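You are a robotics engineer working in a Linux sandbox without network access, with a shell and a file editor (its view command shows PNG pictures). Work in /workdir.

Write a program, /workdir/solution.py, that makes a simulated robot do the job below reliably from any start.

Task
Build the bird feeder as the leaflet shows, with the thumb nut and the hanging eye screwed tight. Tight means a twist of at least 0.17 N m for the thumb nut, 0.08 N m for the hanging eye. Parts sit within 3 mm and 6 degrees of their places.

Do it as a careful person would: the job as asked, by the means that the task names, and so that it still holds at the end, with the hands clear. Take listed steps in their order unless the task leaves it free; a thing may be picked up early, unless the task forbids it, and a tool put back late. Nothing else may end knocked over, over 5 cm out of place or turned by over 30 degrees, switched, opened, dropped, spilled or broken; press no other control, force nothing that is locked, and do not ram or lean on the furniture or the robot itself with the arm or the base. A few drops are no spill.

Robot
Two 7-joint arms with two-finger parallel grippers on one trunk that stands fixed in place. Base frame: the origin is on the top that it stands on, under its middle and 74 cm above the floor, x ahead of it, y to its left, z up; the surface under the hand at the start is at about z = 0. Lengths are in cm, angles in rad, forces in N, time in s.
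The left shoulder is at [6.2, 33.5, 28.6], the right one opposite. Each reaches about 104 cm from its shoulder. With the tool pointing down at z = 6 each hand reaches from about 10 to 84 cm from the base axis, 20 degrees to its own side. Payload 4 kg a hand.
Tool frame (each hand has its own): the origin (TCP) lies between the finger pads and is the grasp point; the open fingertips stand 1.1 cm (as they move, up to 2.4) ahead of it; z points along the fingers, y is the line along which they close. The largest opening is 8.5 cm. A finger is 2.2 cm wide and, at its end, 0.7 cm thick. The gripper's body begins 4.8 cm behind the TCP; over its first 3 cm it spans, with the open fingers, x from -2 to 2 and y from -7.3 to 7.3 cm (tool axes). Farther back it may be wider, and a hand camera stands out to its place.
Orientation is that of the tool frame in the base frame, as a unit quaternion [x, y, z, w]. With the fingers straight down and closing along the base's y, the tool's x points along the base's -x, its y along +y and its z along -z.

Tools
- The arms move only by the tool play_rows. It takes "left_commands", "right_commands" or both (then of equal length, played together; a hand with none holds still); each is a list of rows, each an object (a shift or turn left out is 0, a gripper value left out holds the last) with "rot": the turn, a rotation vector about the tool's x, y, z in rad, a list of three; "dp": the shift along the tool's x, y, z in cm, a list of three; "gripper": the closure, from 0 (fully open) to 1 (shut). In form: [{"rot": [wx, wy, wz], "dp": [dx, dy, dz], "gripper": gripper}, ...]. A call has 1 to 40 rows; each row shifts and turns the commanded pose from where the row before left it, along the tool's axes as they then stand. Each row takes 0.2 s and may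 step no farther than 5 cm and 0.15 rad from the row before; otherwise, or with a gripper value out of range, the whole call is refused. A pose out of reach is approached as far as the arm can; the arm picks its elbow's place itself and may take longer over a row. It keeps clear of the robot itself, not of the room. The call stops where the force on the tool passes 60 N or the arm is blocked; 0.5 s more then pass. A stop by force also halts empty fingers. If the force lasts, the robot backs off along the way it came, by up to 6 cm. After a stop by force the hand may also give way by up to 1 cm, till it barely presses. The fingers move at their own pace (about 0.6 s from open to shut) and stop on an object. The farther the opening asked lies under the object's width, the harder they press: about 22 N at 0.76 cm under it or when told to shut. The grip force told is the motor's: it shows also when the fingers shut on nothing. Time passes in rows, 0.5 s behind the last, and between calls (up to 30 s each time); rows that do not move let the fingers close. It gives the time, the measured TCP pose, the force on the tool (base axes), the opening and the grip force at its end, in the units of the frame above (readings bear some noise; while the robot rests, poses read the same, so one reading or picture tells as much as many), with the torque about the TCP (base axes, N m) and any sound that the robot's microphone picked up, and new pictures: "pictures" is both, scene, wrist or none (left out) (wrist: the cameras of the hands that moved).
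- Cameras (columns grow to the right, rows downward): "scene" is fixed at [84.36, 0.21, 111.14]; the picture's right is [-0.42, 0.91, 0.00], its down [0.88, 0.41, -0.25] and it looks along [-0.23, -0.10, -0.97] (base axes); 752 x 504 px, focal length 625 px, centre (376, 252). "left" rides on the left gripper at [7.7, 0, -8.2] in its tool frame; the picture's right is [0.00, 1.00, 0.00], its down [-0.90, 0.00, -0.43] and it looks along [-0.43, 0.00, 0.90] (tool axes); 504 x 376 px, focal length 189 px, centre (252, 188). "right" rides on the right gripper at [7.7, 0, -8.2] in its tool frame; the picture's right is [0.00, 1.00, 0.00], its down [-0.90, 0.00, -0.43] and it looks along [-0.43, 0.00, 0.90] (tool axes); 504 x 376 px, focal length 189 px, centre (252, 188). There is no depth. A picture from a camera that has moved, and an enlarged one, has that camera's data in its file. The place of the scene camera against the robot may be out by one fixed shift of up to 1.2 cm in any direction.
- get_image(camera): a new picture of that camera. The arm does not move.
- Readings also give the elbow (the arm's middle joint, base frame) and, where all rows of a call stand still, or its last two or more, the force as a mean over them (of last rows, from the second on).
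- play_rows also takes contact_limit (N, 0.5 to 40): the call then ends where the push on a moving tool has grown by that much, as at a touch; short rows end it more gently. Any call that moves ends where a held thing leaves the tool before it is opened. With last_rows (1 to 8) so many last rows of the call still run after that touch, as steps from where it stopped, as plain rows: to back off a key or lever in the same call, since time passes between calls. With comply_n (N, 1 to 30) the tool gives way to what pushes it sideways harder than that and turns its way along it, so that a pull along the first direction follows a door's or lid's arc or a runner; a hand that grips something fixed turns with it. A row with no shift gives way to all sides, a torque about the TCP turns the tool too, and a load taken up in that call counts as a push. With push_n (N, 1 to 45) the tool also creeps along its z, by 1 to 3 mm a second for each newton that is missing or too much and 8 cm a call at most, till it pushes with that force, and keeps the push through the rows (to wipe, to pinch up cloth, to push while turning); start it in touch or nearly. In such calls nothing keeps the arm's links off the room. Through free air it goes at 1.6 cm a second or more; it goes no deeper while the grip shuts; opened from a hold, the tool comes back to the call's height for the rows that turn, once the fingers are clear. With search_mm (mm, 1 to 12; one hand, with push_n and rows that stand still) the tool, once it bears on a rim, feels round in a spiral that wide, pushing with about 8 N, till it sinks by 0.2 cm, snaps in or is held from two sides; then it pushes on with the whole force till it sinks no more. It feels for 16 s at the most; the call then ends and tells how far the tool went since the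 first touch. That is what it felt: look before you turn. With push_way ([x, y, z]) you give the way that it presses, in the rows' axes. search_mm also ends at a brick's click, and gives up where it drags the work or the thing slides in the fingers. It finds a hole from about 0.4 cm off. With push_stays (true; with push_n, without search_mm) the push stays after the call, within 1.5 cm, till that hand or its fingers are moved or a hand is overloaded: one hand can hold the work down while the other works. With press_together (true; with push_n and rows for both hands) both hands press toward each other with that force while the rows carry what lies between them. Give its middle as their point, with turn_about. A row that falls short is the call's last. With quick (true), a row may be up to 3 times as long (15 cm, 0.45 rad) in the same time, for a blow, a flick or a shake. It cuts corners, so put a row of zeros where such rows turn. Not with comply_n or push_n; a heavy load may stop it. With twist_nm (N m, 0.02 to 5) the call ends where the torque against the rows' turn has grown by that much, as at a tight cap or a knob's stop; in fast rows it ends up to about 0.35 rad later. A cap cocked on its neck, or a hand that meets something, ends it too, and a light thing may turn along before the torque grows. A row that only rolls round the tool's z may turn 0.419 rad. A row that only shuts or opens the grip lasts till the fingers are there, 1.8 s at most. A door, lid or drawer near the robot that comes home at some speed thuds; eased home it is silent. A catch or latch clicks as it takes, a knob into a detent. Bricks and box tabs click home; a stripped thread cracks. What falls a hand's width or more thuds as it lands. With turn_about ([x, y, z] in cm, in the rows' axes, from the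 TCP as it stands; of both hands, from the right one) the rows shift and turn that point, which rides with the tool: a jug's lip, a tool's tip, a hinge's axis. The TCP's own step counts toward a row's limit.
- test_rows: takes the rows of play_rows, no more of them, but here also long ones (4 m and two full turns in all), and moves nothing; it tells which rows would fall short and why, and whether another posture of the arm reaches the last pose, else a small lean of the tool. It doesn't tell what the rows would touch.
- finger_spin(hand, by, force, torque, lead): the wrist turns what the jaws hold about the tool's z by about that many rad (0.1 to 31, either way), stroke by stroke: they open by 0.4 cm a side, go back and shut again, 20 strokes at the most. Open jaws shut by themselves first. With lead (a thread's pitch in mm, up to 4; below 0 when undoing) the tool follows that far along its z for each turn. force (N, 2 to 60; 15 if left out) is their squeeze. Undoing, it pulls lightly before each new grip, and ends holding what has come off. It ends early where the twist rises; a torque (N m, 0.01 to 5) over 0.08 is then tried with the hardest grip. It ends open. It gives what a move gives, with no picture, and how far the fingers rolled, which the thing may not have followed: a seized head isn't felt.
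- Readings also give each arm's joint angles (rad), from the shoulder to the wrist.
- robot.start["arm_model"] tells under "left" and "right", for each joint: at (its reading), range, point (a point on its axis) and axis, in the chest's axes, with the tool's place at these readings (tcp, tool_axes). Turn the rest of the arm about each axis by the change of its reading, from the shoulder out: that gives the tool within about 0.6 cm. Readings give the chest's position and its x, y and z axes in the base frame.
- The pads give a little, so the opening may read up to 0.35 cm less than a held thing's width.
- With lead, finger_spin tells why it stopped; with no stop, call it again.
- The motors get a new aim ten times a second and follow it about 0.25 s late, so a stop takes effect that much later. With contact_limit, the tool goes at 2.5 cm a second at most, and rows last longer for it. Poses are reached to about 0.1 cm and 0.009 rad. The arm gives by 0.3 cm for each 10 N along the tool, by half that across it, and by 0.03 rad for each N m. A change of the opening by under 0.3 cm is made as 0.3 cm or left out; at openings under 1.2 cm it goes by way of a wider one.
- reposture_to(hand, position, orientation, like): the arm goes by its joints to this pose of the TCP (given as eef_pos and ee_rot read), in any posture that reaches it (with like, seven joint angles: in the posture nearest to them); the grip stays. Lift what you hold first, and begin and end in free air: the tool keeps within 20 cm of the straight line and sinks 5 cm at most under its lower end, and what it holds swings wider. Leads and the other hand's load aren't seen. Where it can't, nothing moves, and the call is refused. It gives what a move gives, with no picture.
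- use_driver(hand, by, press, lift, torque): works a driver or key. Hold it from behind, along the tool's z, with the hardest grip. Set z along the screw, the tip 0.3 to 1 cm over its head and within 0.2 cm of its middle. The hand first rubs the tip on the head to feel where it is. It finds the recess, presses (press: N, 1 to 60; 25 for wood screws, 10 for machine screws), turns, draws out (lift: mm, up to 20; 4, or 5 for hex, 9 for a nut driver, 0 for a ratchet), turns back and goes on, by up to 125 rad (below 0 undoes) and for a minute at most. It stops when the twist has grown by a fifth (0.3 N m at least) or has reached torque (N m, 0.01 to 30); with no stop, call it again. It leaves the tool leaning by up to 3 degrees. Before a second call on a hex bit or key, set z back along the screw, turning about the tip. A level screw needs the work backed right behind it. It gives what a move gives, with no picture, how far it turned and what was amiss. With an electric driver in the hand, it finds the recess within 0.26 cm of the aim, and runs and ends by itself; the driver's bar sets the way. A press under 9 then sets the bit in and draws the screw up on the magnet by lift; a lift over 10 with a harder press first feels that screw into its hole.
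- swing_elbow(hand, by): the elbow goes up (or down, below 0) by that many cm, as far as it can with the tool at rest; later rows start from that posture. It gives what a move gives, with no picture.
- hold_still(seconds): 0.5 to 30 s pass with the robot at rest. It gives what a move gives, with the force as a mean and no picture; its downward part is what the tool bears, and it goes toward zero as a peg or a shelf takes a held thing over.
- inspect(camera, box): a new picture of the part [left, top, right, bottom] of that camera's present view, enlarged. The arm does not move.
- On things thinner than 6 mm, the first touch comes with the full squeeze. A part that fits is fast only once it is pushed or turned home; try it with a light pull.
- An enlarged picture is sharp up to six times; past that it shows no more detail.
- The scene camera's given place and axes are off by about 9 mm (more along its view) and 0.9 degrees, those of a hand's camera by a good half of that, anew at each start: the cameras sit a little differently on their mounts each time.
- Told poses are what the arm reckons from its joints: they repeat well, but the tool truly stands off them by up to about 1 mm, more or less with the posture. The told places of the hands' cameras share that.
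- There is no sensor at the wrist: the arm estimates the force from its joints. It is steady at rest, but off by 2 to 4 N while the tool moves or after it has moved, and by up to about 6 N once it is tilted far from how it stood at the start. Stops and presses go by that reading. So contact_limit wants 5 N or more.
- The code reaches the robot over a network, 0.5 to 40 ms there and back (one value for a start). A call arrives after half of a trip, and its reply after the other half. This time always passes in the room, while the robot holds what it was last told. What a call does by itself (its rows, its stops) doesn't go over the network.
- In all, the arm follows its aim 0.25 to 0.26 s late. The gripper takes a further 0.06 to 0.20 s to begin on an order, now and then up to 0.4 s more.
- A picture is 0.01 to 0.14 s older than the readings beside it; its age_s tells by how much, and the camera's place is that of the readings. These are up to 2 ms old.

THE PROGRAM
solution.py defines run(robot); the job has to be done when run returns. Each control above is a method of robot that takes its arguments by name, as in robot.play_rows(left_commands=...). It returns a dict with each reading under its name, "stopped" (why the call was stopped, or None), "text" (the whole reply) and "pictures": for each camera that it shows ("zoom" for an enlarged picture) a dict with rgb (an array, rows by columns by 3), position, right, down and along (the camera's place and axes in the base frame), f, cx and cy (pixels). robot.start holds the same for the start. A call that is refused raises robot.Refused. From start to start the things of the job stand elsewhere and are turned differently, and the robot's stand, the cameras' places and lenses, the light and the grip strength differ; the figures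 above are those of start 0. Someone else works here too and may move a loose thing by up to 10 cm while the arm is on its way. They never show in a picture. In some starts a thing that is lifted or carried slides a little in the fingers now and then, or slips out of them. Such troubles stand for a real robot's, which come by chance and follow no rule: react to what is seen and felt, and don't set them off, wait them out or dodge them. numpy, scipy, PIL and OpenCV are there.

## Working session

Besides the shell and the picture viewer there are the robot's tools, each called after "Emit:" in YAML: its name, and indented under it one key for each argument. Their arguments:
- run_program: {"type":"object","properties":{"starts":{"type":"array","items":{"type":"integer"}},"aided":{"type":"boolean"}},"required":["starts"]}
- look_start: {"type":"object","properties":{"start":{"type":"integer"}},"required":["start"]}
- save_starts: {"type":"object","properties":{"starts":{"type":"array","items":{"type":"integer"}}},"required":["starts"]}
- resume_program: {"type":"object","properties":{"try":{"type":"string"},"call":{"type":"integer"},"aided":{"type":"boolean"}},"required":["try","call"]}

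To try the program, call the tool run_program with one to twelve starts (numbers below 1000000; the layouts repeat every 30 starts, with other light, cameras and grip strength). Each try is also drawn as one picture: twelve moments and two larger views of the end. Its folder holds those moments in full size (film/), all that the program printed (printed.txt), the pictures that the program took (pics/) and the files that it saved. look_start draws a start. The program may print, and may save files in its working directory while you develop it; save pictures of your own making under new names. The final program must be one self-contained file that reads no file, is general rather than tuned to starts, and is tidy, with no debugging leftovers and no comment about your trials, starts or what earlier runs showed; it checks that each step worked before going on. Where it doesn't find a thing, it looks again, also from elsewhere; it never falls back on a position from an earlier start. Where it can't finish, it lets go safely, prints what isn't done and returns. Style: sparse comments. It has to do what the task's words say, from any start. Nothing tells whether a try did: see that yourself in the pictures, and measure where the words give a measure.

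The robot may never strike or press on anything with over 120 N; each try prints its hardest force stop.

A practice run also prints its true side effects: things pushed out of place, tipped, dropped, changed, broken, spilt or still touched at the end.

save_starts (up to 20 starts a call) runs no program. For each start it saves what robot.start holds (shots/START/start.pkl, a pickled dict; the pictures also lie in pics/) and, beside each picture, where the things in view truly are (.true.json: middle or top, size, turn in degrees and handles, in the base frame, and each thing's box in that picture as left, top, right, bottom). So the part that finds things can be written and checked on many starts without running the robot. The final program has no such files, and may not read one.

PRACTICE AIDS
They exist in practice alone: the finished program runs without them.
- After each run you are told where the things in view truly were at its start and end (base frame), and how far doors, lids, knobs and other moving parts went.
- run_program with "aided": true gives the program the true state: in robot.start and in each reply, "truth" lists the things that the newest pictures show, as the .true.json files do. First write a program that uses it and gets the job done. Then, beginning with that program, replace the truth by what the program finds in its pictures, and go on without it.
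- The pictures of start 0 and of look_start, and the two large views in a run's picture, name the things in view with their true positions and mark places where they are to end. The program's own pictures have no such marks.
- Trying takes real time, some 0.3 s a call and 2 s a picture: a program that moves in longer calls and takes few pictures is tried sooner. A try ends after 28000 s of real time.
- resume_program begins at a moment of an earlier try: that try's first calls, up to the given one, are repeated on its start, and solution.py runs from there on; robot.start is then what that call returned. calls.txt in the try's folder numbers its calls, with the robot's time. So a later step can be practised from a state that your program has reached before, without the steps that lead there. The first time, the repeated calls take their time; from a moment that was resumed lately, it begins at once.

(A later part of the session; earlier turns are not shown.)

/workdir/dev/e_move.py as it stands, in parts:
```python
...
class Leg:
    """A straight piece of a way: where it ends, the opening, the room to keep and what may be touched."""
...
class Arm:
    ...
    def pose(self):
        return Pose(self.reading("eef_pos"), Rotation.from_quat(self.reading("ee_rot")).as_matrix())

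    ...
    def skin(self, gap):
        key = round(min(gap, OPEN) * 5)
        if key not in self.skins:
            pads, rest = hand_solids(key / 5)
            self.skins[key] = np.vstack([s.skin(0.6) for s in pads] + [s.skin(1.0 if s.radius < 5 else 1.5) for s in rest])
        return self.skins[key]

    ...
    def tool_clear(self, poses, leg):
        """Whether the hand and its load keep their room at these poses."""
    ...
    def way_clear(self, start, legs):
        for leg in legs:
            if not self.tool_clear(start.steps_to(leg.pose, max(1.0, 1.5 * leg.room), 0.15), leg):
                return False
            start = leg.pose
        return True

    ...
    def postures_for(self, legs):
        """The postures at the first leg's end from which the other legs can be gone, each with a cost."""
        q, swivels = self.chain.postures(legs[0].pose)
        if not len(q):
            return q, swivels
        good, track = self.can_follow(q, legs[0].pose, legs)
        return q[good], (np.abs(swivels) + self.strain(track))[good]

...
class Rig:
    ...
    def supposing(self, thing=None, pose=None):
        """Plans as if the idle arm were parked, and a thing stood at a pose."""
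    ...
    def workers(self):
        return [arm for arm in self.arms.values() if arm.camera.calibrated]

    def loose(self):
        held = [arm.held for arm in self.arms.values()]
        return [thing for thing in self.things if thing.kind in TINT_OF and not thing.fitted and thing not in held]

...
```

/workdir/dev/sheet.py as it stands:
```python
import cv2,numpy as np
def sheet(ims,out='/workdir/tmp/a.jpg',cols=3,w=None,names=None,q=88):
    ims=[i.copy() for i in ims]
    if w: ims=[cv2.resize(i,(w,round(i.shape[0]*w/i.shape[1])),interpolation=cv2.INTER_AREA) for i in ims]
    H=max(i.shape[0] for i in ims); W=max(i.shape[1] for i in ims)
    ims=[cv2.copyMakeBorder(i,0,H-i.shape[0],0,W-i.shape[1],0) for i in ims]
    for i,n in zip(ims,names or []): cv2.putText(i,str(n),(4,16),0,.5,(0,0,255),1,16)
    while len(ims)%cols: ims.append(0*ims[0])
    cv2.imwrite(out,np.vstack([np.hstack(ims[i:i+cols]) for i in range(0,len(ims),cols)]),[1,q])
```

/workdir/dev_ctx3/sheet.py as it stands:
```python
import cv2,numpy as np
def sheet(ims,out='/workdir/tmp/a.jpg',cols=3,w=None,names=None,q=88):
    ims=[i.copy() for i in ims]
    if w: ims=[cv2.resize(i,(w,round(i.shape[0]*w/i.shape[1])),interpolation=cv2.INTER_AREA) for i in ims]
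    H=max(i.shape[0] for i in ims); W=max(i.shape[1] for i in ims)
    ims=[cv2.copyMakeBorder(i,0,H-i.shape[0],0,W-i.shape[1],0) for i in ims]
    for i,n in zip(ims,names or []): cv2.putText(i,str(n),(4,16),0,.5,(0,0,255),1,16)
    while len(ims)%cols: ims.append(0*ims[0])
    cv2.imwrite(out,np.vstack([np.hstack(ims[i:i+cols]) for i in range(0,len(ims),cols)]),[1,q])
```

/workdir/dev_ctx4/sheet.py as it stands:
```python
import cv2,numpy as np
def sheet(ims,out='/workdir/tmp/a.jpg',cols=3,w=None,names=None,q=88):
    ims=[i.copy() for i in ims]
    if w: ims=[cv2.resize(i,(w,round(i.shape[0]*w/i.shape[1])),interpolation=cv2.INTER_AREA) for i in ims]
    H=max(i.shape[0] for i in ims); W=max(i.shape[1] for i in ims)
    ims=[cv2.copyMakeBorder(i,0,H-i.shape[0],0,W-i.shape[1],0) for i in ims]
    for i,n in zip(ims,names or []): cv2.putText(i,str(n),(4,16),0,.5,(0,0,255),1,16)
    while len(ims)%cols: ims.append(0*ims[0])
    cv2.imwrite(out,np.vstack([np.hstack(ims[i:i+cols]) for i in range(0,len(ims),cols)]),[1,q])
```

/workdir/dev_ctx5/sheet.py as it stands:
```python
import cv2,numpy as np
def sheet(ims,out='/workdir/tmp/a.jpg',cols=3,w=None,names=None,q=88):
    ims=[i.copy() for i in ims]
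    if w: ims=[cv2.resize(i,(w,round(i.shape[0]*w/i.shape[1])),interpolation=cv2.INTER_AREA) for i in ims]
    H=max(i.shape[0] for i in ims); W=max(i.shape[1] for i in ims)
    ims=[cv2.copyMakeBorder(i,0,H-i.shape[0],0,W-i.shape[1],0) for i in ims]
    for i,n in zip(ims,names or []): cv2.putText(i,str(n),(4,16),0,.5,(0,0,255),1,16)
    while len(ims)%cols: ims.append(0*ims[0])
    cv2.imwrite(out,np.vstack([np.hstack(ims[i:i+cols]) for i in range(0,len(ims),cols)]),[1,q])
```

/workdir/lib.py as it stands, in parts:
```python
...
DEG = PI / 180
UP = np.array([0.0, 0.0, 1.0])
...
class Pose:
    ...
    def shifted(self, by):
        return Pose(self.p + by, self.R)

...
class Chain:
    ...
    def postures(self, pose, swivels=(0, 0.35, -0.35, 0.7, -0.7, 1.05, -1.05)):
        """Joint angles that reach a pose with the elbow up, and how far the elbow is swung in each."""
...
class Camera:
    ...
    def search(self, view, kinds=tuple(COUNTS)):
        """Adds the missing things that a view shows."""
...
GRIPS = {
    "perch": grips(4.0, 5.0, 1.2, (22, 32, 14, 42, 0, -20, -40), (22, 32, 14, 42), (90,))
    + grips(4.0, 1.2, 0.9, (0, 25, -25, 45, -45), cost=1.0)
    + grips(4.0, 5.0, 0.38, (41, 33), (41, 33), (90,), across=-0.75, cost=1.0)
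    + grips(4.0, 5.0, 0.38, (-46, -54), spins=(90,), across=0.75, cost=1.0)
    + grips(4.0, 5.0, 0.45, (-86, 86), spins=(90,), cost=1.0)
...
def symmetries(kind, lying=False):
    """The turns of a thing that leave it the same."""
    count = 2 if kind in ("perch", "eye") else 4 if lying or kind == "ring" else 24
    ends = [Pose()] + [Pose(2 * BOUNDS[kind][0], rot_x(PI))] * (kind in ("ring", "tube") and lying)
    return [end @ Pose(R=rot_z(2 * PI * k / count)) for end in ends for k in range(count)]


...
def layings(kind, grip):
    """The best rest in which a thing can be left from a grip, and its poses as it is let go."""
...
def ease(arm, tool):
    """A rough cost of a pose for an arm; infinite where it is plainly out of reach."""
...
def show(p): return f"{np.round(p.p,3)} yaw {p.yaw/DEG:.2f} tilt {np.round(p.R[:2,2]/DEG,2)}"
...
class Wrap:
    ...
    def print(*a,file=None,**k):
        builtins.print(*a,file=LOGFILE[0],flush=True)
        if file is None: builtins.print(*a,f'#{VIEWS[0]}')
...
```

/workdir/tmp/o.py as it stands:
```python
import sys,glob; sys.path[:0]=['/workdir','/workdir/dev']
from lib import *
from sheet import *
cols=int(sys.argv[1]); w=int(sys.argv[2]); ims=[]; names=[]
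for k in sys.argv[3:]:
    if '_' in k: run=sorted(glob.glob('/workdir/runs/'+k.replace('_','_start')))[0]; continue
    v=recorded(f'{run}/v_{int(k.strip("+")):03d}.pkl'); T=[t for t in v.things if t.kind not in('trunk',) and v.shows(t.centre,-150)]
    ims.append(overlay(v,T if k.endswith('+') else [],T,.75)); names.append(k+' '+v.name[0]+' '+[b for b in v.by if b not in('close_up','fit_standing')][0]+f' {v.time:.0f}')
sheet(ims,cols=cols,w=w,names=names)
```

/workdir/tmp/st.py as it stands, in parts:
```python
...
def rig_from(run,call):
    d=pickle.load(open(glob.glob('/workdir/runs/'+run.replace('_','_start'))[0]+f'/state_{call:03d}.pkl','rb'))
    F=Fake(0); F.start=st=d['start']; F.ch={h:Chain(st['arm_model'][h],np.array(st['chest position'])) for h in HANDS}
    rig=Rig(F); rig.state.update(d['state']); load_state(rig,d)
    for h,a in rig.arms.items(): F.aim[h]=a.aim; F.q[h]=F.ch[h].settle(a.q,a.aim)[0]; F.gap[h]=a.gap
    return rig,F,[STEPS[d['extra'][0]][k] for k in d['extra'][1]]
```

```bash
cd /workdir; cat tmp/sum.txt; grep -v "hop\|^   --" runs/032_start0/log.txt | cut -c1-150 | sed -n 38,125p
```

```text
0 pe:r> pe:r> pe:r> pe:r> co:r> ri:r> tu:r*> ri:r> tu:r> ro:r> nu:r> ey:r_r^*r*> sim 278 cpu 16
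1 pe:r*> pe:r> pe:r> pe:r>* co:r> ri:r>* tu:r*> ri:r> tu:r*> ro:r> nu:r> ey:l*^r> sim 381 cpu 17
2 pe:r> pe:r> pe:r> pe:r>* co:r*> ri:r*>* tu:r> ri:r> tu:r> ro:r^r> nu:r> ey:r_r^*r*> sim 422 cpu 19
3 pe:r> pe:r> pe:r> pe:r> co:r> ri:r> tu:r> ri:r>* tu:r> ro:r> nu:r>* ey:r_*r^*r*>* sim 362 cpu 18
4 pe:l> pe:l> pe:l> pe:l> co:l> ri:l*> tu:l> ri:l> tu:l> ro:l> nu:l> ey:r_r^l>* sim 261 cpu 16
5 pe:r> pe:r> pe:r> pe:r^r> co:r> ri:r*> tu:r> ri:r> tu:r> ro:r> nu:l>* ey:FAIL[ 81. -37.   1.] sim 264 cpu 16
6 pe:l> pe:l>* pe:r> pe:r> co:r> ri:r>* tu:r*> ri:r> tu:r> ro:r> nu:r>* ey:r^*r*> sim 397 cpu 17
7 pe:r*> pe:r> pe:r> pe:r^l> co:l*> ri:l> tu:l> ri:l> tu:l> ro:r> nu:r>* ey:l^*l> sim 390 cpu 17
8 pe:r> pe:r> pe:r> pe:r*^r>* co:r*> ri:r*>* tu:r> ri:r> tu:r> ro:r> nu:r> ey:l_l*^*r>* sim 463 cpu 21
9 pe:r> pe:r> pe:l> pe:r>* co:r*> ri:r>* tu:r*> ri:r> tu:r> ro:r> nu:r*^r>* ey:r*^*r>* sim 550 cpu 24
10 pe:r> pe:r> pe:r> pe:r*> co:r> ri:r*> tu:r*> ri:r> tu:r> ro:r> nu:r>* ey:FAIL[ 77. -18.   1.] sim 258 cpu 16
11 pe:r> pe:r> pe:r> pe:r>* co:r> ri:r> tu:r> ri:r*>* tu:r> ro:r> nu:r>* ey:r*^*r*> sim 472 cpu 20
12 pe:l> pe:l>* pe:r> pe:r^r> co:r> ri:r*> tu:r> ri:r*> tu:r> ro:r> nu:r> ey:r_r^*r*> sim 361 cpu 27
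13 pe:r> pe:r> pe:r> pe:r> co:r> ri:r> tu:r> ri:r*> tu:r> ro:r>* nu:r> ey:r_l^l>* sim 297 cpu 26
14 pe:r>* pe:r> pe:r> pe:r>* co:r> ri:r*> tu:r> ri:r> tu:r> ro:r> nu:l>* ey:l*^*l*>* sim 467 cpu 25
15 pe:r> pe:r> pe:r*>* pe:l>* co:l> ri:l> tu:l> ri:l> tu:l> ro:r> nu:r> ey:r*^*r*> sim 437 cpu 25
16 pe:r> pe:r*> pe:l>* pe:l> co:l> ri:l> tu:l> ri:r*> tu:r> ro:l> nu:r[no free way to the place nut [15. 34. 10.]] nu:r*^r>* ey:l_l^l> sim 372 cpu 75
17 pe:r>* pe:r*> pe:r>* pe:l*> co:l> ri:l> tu:l*> ri:l> tu:l> ro:r>* nu:r>* ey:r^*r>* sim 543 cpu 41
18 pe:r> pe:r>* pe:l> pe:l> co:l> ri:l> tu:l> ri:l> tu:l> ro:l> nu:l> ey:l^l> sim 229 cpu 28
19 pe:r*> pe:r>* pe:r> pe:r> co:r*>* ri:r*>* tu:r> ri:r> tu:r> ro:r> nu:r> ey:r^*r*> sim 435 cpu 37
20 pe:r> pe:r*> pe:r> pe:l> co:l> ri:l> tu:l*> ri:l> tu:l> ro:r> nu:r>* ey:r_*r^*r>* sim 452 cpu 34
21 pe:r> pe:r> pe:r> pe:l[no free way to the place perch [ 18. -30.  12.]] pe:l*^*l>* co:r> ri:r> tu:r> ri:r> tu:r> ro:l> nu:r> ey:r_r^r>* sim 400 cpu 72
22 pe:l> pe:l> pe:l> pe:r>* co:r> ri:r>* tu:r> ri:r> tu:r> ro:r> nu:r> ey:r*^*r> sim 365 cpu 25
23 pe:r> pe:r> pe:r> pe:r^*l> co:l*> ri:l>* tu:l> ri:l> tu:l> ro:r> nu:r> ey:l*^r> sim 408 cpu 28
24 pe:r> pe:r> pe:r> pe:r> co:r> ri:r> tu:r> ri:r> tu:r> ro:r> nu:r> ey:r*^*r> sim 252 cpu 22
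25 pe:l> pe:l> pe:l> pe:r> co:r*> ri:r> tu:r> ri:r> tu:r*> ro:l> nu:r*^*l>* ey:l*_l^*l>* sim 526 cpu 46
26 pe:l>* pe:l>* pe:l> pe:l*>* co:l*> ri:l> tu:l*> ri:l*> tu:l> ro:l> nu:l> ey:l^l> sim 374 cpu 25
27 pe:r> pe:r> pe:r> pe:l> co:l> ri:l>* tu:l> ri:l> tu:l> ro:r> nu:r> ey:r*^*r> sim 278 cpu 22
28 pe:r> pe:r> pe:r> pe:l> co:l> ri:l> tu:l> ri:l> tu:l> ro:r>* nu:r> ey:r_r^*r*> sim 348 cpu 35
29 pe:l> pe:l> pe:l> pe:l!?a^l!?a^l!?a^l!?a^l!?a^l!?a^l!?a^l!?a^LOOP sim 111 cpu 13
   loose perch 0.9 [ 0.01  0.01 -0.03] #52
   closed 4.99 0.84 [-0.   -0.13  0.  ] #53
   hold 0.79 [-0.01  0.    0.02] [-0.  -0.3  0. ] 4.99 #54
   base 0.91 [-0.001 -0.042  0.011] #56
   hold 0.82 [-0.03  0.   -0.  ] [-0.  -0.2  0. ] 4.99 #57
   base 0.87 [0.002 0.    0.023] #58
   lower [-0.04  0.   -0.05] [ 0.4 -1.6  5.1] #58
   hold 0.81 [0.01 0.   0.01] [-0. -0.  0.] 4.99 #59
   after 0.94 [ 0.01  0.05 -0.07] 0.3 t 144.1 #60
   TAKE perch right [ 85. -30.   4.] False 1.0 144.1 #61
   loose perch 0.97 [ 0.03 -0.13 -0.1 ] #64
   loose perch 0.94 [-0.02 -0.02 -0.09] #65
   closed 4.99 0.87 [0.03 0.04 0.09] #66
   hold 0.87 [-0.01  0.01  0.01] [-0.  -0.2  0.1] 4.99 #67
   stopped: stopped in row 4 (right hand): the held thing left the tool; the commanded pose is now the measured one #67
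Setback: the perch slipped out of the fingers.
   spots perch [(0.33, 2.0, 4.0), (0.45, 64.0, -16.0), (0.45, 82.0, -30.0)] #68
   confirm scene perch 0.57 0.8 [ 83.6 -29.5   0.3] 86 True #69
   TAKE perch right [73. -1.  4.] False 1.0 167.7 #69
   loose perch 0.96 [-0.02  0.14 -0.06] #72
   loose perch 0.99 [-0.03  0.   -0.1 ] #73
   closed 4.96 0.96 [0.01 0.09 0.09] #74
   hold 0.97 [ 0.3  -0.1   0.41] [ 0.5 -1.5 -0.2] 4.99 #75
   base 0.9 [ 0.022  0.212 -0.008] #77
   hold 0.97 [ 0.01 -0.   -0.  ] [-0.   0.1  0. ] 4.99 #78
   base 0.88 [ 0.005 -0.     0.006] #79
   lower [-0.04 -0.02 -0.08] [ 0.6  0.9 -0.4] #79
   hold 0.91 [ 0.    0.01 -0.  ] [-0.  0.  0.] 4.99 #80
   after 0.89 [-0.06 -0.04 -0.04] 0.1 t 198.5 #81
   TAKE perch right [ 68. -30.   4.] False 1.0 198.5 #82
   loose perch 0.96 [-0.06 -0.13 -0.1 ] #85
   loose perch 0.95 [-0.01 -0.01 -0.09] #86
   closed 4.99 0.81 [0.03 0.03 0.08] #87
   stopped: stopped in row 5 (right hand): the held thing left the tool; the commanded pose is now the measured one #87
Setback: the perch slipped out of the fingers.
   spots perch [(0.3, 15.0, 12.0), (0.42, 59.0, -21.0)] #89
   confirm scene perch 0.43 0.23 [ 59.3 -21.8   0. ] 0 False #90
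   confirm scene perch 0.43 0.4 [ 59.5 -22.    0. ] 0 False #90
   confirm scene perch 0.43 0.41 [ 59.7 -21.9   0.8] 0 True #90
   confirm scene perch 0.43 0.39 [ 59.7 -21.8   1.2] 0 True #90
   confirm scene perch 0.35 0.13 [ 58.7 -21.9   0. ] 0 False #90
   confirm scene perch 0.34 0.18 [ 58.7 -21.6   0. ] 0 True #90
   spots perch [(0.59, 47.0, -11.0), (0.43, 67.0, -14.0), (0.41, 64.0, -16.0)] #90
   confirm scene perch 0.59 0.96 [ 47. -11.   0.] 0 False #91
   confirm scene perch 0.59 0.89 [ 47.3 -10.9   0.8] 0 False #91
   confirm scene perch 0.52 0.93 [ 47. -11.   0.] 0 False #91
   confirm scene perch 0.52 0.89 [ 47.3 -10.9   0.8] 0 False #91
   confirm scene perch 0.38 0.37 [ 66.4 -15.1   0. ] 0 False #92
   confirm scene perch 0.38 0.48 [ 68.1 -13.3   0. ] 0 False #92
   confirm scene perch 0.38 0.48 [ 68.3 -13.2   1.2] 0 True #92
   confirm scene perch 0.38 0.49 [ 68.5 -13.1   2.2] 0 False #92
   confirm scene perch 0.39 0.37 [ 64.4 -17.    0. ] 0 False #93
   confirm scene perch 0.39 0.39 [ 64.3 -17.1   0. ] 0 False #93
   spots perch [(0.31, 2.0, 6.0), (0.47, 58.0, -22.0), (0.6, 64.0, -28.0)] #95
   confirm scene perch 0.74 0.91 [ 65.7 -31.8   0.2] 85 True #96
   confirm scene perch 0.74 0.85 [ 65.9 -31.5   1.5] 86 False #96
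   confirm scene perch 0.74 0.66 [ 66.1 -31.2   2.4] 85 False #96
   TAKE perch right [ 63. -28.   1.] False 1.0 227.1 #96
   loose perch 0.98 [-0.05 -0.11 -0.08] #100
   loose perch 0.75 [ 0.01 -0.03 -0.  ] #101
   closed 4.99 0.61 [-0.    0.03  0.  ] #102
   hold 0.8 [ 0.02 -0.01  0.01] [0.  0.1 0. ] 4.99 #103
   LAY [30. 12.  0.] 0 #103
   hold 0.99 [-0.03 -0.   -0.02] [0. 0. 0.] 4.99 #106
   TAKE perch right [30. 12.  4.] False 1.0 256.6 #109
   loose perch 0.95 [ 0.05 -0.09 -0.09] #112
   loose perch 0.96 [ 0.01 -0.01 -0.11] #113
   closed 4.99 0.9 [ 0.03 -0.01  0.1 ] #114
   hold 0.87 [0.01 0.   0.  ] [-0.  -0.1  0. ] 4.99 #115
   base 0.89 [-0.073 -0.021 -0.029] #117
   hold 0.92 [ 0.08 -0.06  0.4 ] [ 0.2 -1.5 -0.2] 4.99 #118
   base 0.87 [-0.002 -0.008 -0.031] #119
   lower [-0.02 -0.05 -0.04] [1.6 2.  3.1] #119
   hold 0.85 [-0.01  0.   -0.02] [-0.  0.  0.] 4.99 #120
   after 0.89 [ 0.07 -0.06 -0.04] 0.2 t 283.9 #121
   TAKE roof right [ 81. -40.   3.] True 0.4 283.9 #122
   loose roof 0.96 [-0.01  0.   -0.15] #125
   loose roof 0.95 [-0.03 -0.02 -0.17] #126
   closed 2.35 0.97 [-0.01  0.08  0.15] #127
   hold 0.96 [-0.02 -0.01  0.02] [ 0.1 -0.1  0. ] 2.35 #128
   hold 0.95 [ 0.04  0.   -0.01] [-0.   0.2 -0. ] 2.35 #131
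   TAKE roof right [ 69. -36.   3.] True 0.4 305.6 #133
   loose roof 0.91 [-0.03 -0.01 -0.16] #136
   loose roof 0.89 [-0.03  0.   -0.16] #137
   closed 2.35 0.86 [0.01 0.04 0.14] #138
   hold 0.88 [0.02 0.   0.02] [-0. -0.  0.] 2.35 #139
   hold 0.89 [-0.01 -0.    0.02] [ 0.  -0.1  0. ] 2.35 #142
   TAKE roof right [ 69. -36.   3.] True 0.4 325.2 #144
```

```bash
cd /workdir && grep -v "hop\|^   --" runs/032_start10/log.txt | cut -c1-150 | awk '/TAKE/{n++} n>=2' | head -60; ls runs/032_start10/state* | head -12
```

```text
   TAKE perch left [57. 11.  4.] False 1.0 162.2 #60
   loose perch 0.97 [ 0.07 -0.01 -0.03] #63
   loose perch 0.98 [-0.01  0.02 -0.03] #64
   closed 5.0 1.0 [ 0.03 -0.02  0.02] #65
   hold 0.83 [-0.04 -0.   -0.02] [ 0.  -0.1 -0. ] 5.0 #66
   base 0.88 [0.126 0.061 0.052] #68
   stopped: stopped in row 3 (left hand): the held thing left the tool; the commanded pose is now the measured one #68
Setback: the perch slipped out of the fingers.
   seat perch 0.13 [-0.05  0.08  0.3 ] 0.0 #69
   spots perch [(0.37, 30.0, 49.0), (0.34, 37.0, 42.0)] #70
   spots perch [(0.32, 43.0, -19.0), (0.34, 44.0, -4.0), (0.52, 51.0, -8.0), (0.33, 65.0, -15.0), (0.36, 62.0, -18.0), (0.37, 59.0, -21.0), (0.36, 59.
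   confirm scene perch 0.54 0.92 [50.6 -7.6  0. ] 0 False #71
   confirm scene perch 0.54 0.86 [50.9 -7.4  0.8] 0 False #71
   confirm scene perch 0.38 0.42 [ 59.3 -21.6  -0. ] 0 True #72
   confirm scene perch 0.38 0.41 [ 59.6 -21.1   1.2] 0 True #72
   confirm scene perch 0.38 0.38 [ 59.9 -20.7   2.2] 0 False #72
   confirm scene perch 0.37 0.47 [ 58.7 -22.2   0. ] 0 True #72
   confirm scene perch 0.37 0.46 [ 59.1 -21.7   1.2] 0 True #72
   confirm scene perch 0.37 0.45 [ 59.3 -21.2   2.2] 0 False #72
   confirm scene perch 0.34 0.05 [ 58.8 -22.1  -0. ] 0 True #72
   confirm scene perch 0.3 0.13 [ 58.2 -22.    0. ] 0 True #72
   confirm scene perch 0.36 0.37 [ 59.3 -21.6   0. ] 0 True #73
   confirm scene perch 0.35 0.29 [ 58.4 -20.8   0. ] 0 True #73
   confirm scene perch 0.33 0.05 [ 58.8 -22.    0. ] 0 True #73
   confirm scene perch 0.35 0.36 [ 61.3 -19.6   0. ] 0 True #74
   confirm scene perch 0.34 0.35 [ 61.3 -19.6   0. ] 0 True #74
   confirm scene perch 0.31 0.05 [ 61.3 -19.7   0. ] 0 True #74
   confirm scene perch 0.34 0.39 [ 64.5 -16.5   0. ] 0 True #76
   confirm scene perch 0.32 0.4 [ 64.5 -16.4   0. ] 0 True #76
   confirm scene perch 0.32 0.39 [ 64.8 -16.    1.2] 0 True #76
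   spots perch [(0.37, 31.0, 49.0), (0.35, 37.0, 42.0)] #77
   spots perch [(0.31, 43.0, -19.0), (0.35, 44.0, -4.0), (0.52, 51.0, -8.0), (0.34, 65.0, -15.0), (0.35, 62.0, -18.0), (0.37, 59.0, -21.0), (0.35, 59.
   confirm scene perch 0.54 0.95 [50.6 -7.6  0. ] 0 False #78
   confirm scene perch 0.54 0.86 [50.9 -7.4  0.8] 0 False #78
   confirm scene perch 0.37 0.32 [ 59.5 -21.5   0. ] 0 True #79
   confirm scene perch 0.36 0.28 [ 58.4 -20.8   0. ] 0 True #79
   confirm scene perch 0.33 0.06 [ 59.1 -21.8   0. ] 0 True #79
   confirm scene perch 0.3 0.12 [ 58.5 -22.1   0. ] 0 True #79
   confirm scene perch 0.37 0.37 [ 59.4 -21.6   0. ] 0 True #80
   confirm scene perch 0.35 0.28 [ 58.4 -20.8   0. ] 0 True #80
   confirm scene perch 0.33 0.07 [ 59.  -21.8   0. ] 0 True #80
   confirm scene perch 0.34 0.35 [ 61.5 -19.5  -0. ] 0 True #81
   confirm scene perch 0.33 0.36 [ 61.7 -19.2  -0. ] 0 True #81
   confirm scene perch 0.3 0.05 [ 61.3 -19.6   0. ] 0 True #81
   confirm scene perch 0.34 0.39 [ 64.4 -16.5   0. ] 0 True #83
   confirm scene perch 0.32 0.39 [ 64.5 -16.4   0. ] 0 True #83
   spots perch [] #84
   spots perch [(0.58, 44.0, -17.0), (0.52, 51.0, -7.0), (0.32, 57.0, -26.0)] #84
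   confirm right perch 0.56 0.27 [ 44.3 -17.4   0. ] 0 True #85
   confirm right perch 0.52 0.2 [ 44.5 -17.4   0. ] 0 True #85
   confirm right perch 0.45 0.08 [ 44.3 -17.3   0. ] 0 True #85
   confirm right perch 0.43 0.23 [ 44.6 -17.4   0. ] 0 True #85
   confirm right perch 0.5 0.67 [50.9 -7.2  0. ] 0 False #86
   confirm right perch 0.5 0.69 [50.8 -7.4  0.8] 0 False #86
   confirm right perch 0.43 0.27 [50.9 -7.2 -0. ] 0 False #86
   confirm right perch 0.43 0.25 [50.9 -7.1  0. ] 0 False #86
   confirm right perch 0.32 0.37 [ 57.2 -25.8  -0. ] 0 True #87
   confirm right perch 0.31 0.43 [ 56.7 -25.4  -0. ] 0 True #87
   confirm right perch 0.31 0.55 [ 56.4 -25.1   1.2] 0 True #87
   confirm right perch 0.31 0.59 [ 56.2 -24.8   2.2] 0 False #87
runs/032_start10/state_088.pkl
runs/032_start10/state_1001.pkl
runs/032_start10/state_107.pkl
runs/032_start10/state_127.pkl
runs/032_start10/state_141.pkl
runs/032_start10/state_147.pkl
runs/032_start10/state_211.pkl
runs/032_start10/state_269.pkl
runs/032_start10/state_331.pkl
runs/032_start10/state_391.pkl
runs/032_start10/state_450.pkl
runs/032_start10/state_511.pkl
```

```bash
cd /workdir && python3 tmp/o.py 4 380 032_10 66+ 67+ 68+ 69+ 108+ 109+ 110+ 110
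```

```text
(no output)
```

View /workdir/tmp/a.jpg

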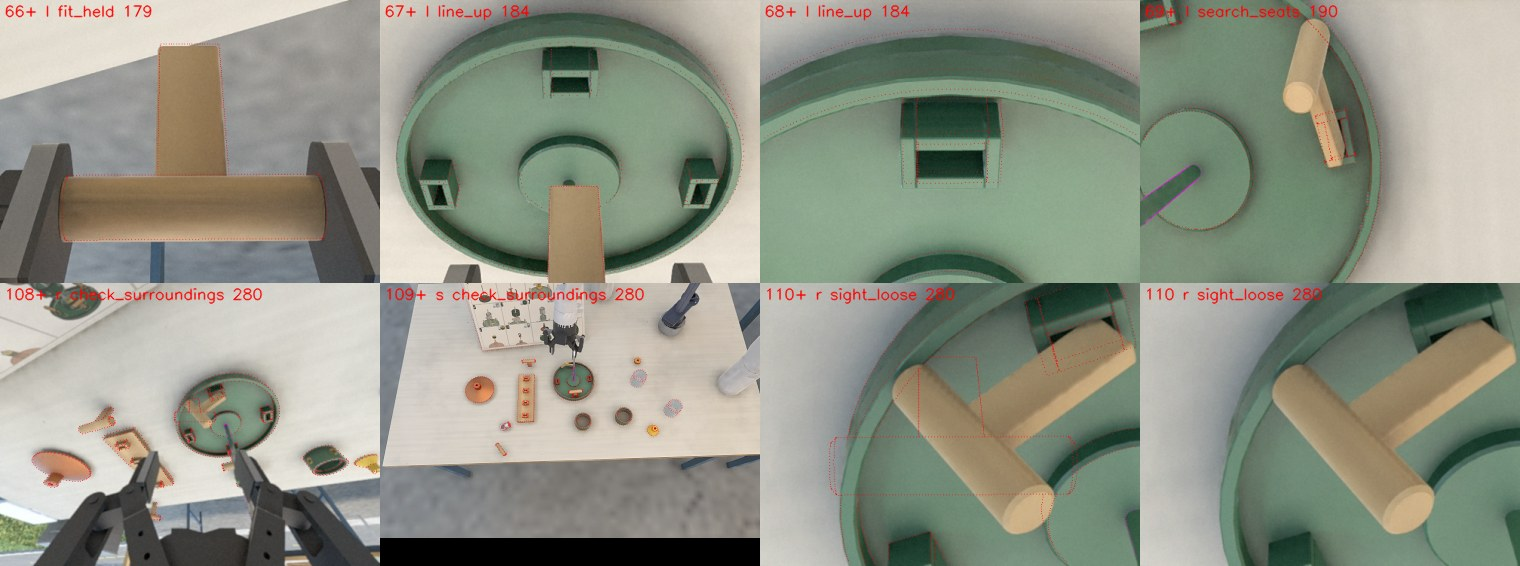

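```bash
cd /workdir && for f in runs/0{26,31,32}_start*/log.txt; do echo "$f carries $(grep -c 'closed' $f) drops $(grep -c 'slipped' $f) slides $(grep ' hold ' $f | python3 -c "
import sys,re
n=0
for l in sys.stdin:
    m=re.search(r'\[(.*?)\] \[(.*?)\]',l); p=[abs(float(x)) for x in m[1].split()]
    n+=max(p)>0.28
print(n)")"; done; grep -B4 -A3 "roof slipped" runs/032_start0/log.txt | cut -c1-130; grep -h " hold " runs/03[12]_start*/log.txt | python3 -c "
import sys,re
for l in sys.stdin:
    m=re.search(r'\[(.*?)\] \[(.*?)\]',l); p=[abs(float(x)) for x in m[1].split()]
    if max(p)>0.28: print(l.strip())"; cat tmp/rp.py
```

```text
runs/026_start0/log.txt carries 2 drops 0 slides 1
runs/026_start2/log.txt carries 10 drops 0 slides 1
runs/026_start3/log.txt carries 14 drops 0 slides 1
runs/026_start4/log.txt carries 2 drops 0 slides 0
runs/031_start0/log.txt carries 4 drops 1 slides 0
runs/031_start10/log.txt carries 18 drops 0 slides 2
runs/031_start2/log.txt carries 12 drops 1 slides 1
runs/031_start4/log.txt carries 14 drops 0 slides 0
runs/031_start5/log.txt carries 12 drops 0 slides 0
runs/031_start8/log.txt carries 20 drops 0 slides 1
runs/032_start0/log.txt carries 37 drops 4 slides 2
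runs/032_start10/log.txt carries 2 drops 1 slides 0
runs/032_start2/log.txt carries 15 drops 0 slides 0
runs/032_start5/log.txt carries 12 drops 0 slides 0
   loose roof 0.91 [-0.   -0.01 -0.18] #410
   loose roof 0.87 [-0.02 -0.02 -0.17] #411
   closed 2.2 0.86 [0.   0.22 0.16] #412
   stopped: stopped in row 5 (right hand): the held thing left the tool; the commanded pose is now the measured one #412
Setback: the roof slipped out of the fingers.
   -- call 900 t 787.6 #412
   spots roof [] #413
   spots roof [] #413
--
   loose roof 0.93 [-0.02  0.02 -0.16] #465
   loose roof 0.89 [ 0.02 -0.   -0.15] #466
   closed 2.35 0.88 [-0.01  0.09  0.14] #467
   stopped: stopped in row 5 (right hand): the held thing left the tool; the commanded pose is now the measured one #467
Setback: the roof slipped out of the fingers.
   -- call 1020 t 887.5 #467
   spots roof [(0.63, 73.0, -36.0)] #468
   confirm scene roof 0.64 0.76 [ 72.6 -36.2   0. ] 0 True #469
hold 0.88 [ 0.49 -0.02  0.34] [ 0.5 -0.7 -0.3] 5.0 #95
hold 0.78 [0.1  0.   0.42] [ 0.1 -0.7 -0.1] 2.19 #206
hold 0.93 [0.23 0.01 0.89] [-0.3 -2.  -1. ] 5.01 #107
hold 0.9 [ 0.18 -0.02  0.48] [ 0.2  0.3 -0.1] 2.18 #237
hold 0.97 [ 0.3  -0.1   0.41] [ 0.5 -1.5 -0.2] 4.99 #75
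hold 0.92 [ 0.08 -0.06  0.4 ] [ 0.2 -1.5 -0.2] 4.99 #118
import sys,glob; sys.path[:0]=['/workdir','/workdir/dev']
from fake import *
import lib
lib.LOGFILE[0]=sys.stdout
def rig_at(run,k):
    d=glob.glob('/workdir/runs/'+run.replace('_','_start'))[0]; v=recorded(f'{d}/v_{k:03d}.pkl'); rig=Rig(Fake(int(run.split('_')[1])%30)); rig.things=v.things
    c=rig.scene if v.name=='scene' else rig.arms[v.name].camera; c.calibrated=True; c.wide.frame=v.frame; c.view=lambda *a,**k:v
    return rig,c,v
if __name__=='__main__':
  for run,k in(('025_13',40),('025_23',39)):
    rig,c,v=rig_at(run,k); T=[t for t in truth_of(int(run[4:])) if t.kind=='perch' and (t.pose.p[2]>.2)][0]; print(show(T.pose))
    h=rig.of_kind('holder')[0]; t0=time.time()
    print([(round(s,2),g.centre.round(1)) for s,g in [c.guesses(v,'perch',h.pose@vec(0,y,3),3.5)[0] for y in(-7.5,-2.5,2.5,7.5)]],time.time()-t0)
    t=c.confirm(c.guesses(v,'perch',T.centre,3.5)[0][1]); print(t and show(t.pose))
    w=recorded(f'/workdir/runs/{run.replace("_","_start")}/v_025.pkl')
    print('wide',[(round(s,2),g.centre.round(1)) for s,g in [c.guesses(w,'perch',h.pose@vec(0,y,3),3.5)[0] for y in(-7.5,-2.5,2.5,7.5)]])
```

```bash
cd /workdir && ls runs/032_start0/state* | tail -3; ls runs/032_start5/state* | tail -2; cat > tmp/dbg.py <<'EOF'
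import sys; sys.path.insert(0,'/workdir/tmp')
from st import *
import collections
def why(rig,t):
    for a in rig.workers():
      for gi,g in enumerate(GRIPS[t.kind]):
        for sy in symmetries(t.kind,t.pose.tilt>.5):
            tool=t.pose@sy@g.tool; e=ease(a,tool)
            if e==math.inf: continue
            gap=g.width+1; legs=[Leg(tool.shifted(7*UP),gap,1.0),Leg(tool,gap,.3,spare=(t,),table=.06),Leg(tool,g.width,.1,spare=(t,),table=.06)]
            print(a.name,gi,'lean',round(math.acos(min(1,-tool.R[2,2]))/DEG),'ease',round(e,1),'low',round((tool@a.skin(g.width))[:,2].min(),2),'tool',a.tool_clear([tool],legs[1]),'post',len(a.chain.postures(tool)[0]),len(a.chain.postures(legs[0].pose)[0]),len(a.postures_for(legs)[0]),'way',a.way_clear(legs[0].pose,legs),'lay',layings(t.kind,g)[0])
if __name__=='__main__':
  rig,F,seats=rig_from(sys.argv[1],int(sys.argv[2])); k=seats[0].kind
  with rig.supposing():
    for t in rig.loose():
        if t.kind==k: print(show(t.pose),t.pose.tilt/DEG,t.doubt); why(rig,t)
EOF
python3 tmp/dbg.py 032_0 $(ls runs/032_start0/state_1* | tail -1 | grep -o '[0-9]*.pkl' | tr -d .pkl | sort -n | tail -1) | head; python3 tmp/dbg.py 032_5 $(ls runs/032_start5/state* | tail -1 | grep -o '[0-9]*.pkl' | tr -d .pkl)
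```

```text
runs/032_start0/state_931.pkl
runs/032_start0/state_957.pkl
runs/032_start0/state_982.pkl
runs/032_start5/state_571.pkl
runs/032_start5/state_572.pkl
[ 83.482 -29.549   0.268] yaw -70.61 tilt [-53.9  -18.98] 85.77915642654521 0.08301772210880706
right 0 lean 64 ease 1.6 low -0.96 tool False post 19 20 8 way False lay 0
right 1 lean 54 ease 1.4 low -1.04 tool False post 20 22 12 way False lay 0
right 2 lean 72 ease 1.6 low -1.86 tool False post 21 21 0 way False lay 0
right 3 lean 44 ease 1.2 low -1.07 tool False post 22 24 12 way False lay 0
right 5 lean 66 ease 1.5 low -4.1 tool False post 20 20 6 way False lay 0
right 6 lean 46 ease 1.1 low -1.07 tool False post 22 24 16 way False lay 0
right 12 lean 45 ease 1.2 low 0.04 tool False post 22 24 12 way False lay 0
right 13 lean 53 ease 1.4 low 0.04 tool False post 20 22 14 way False lay 0
right 14 lean 40 ease 1.0 low 0.04 tool False post 22 22 18 way False lay 0
[ 80.015 -37.22    1.376] yaw 130.63 tilt [41.29 35.6 ] 107.91580396388837 0.07355704577407453
```

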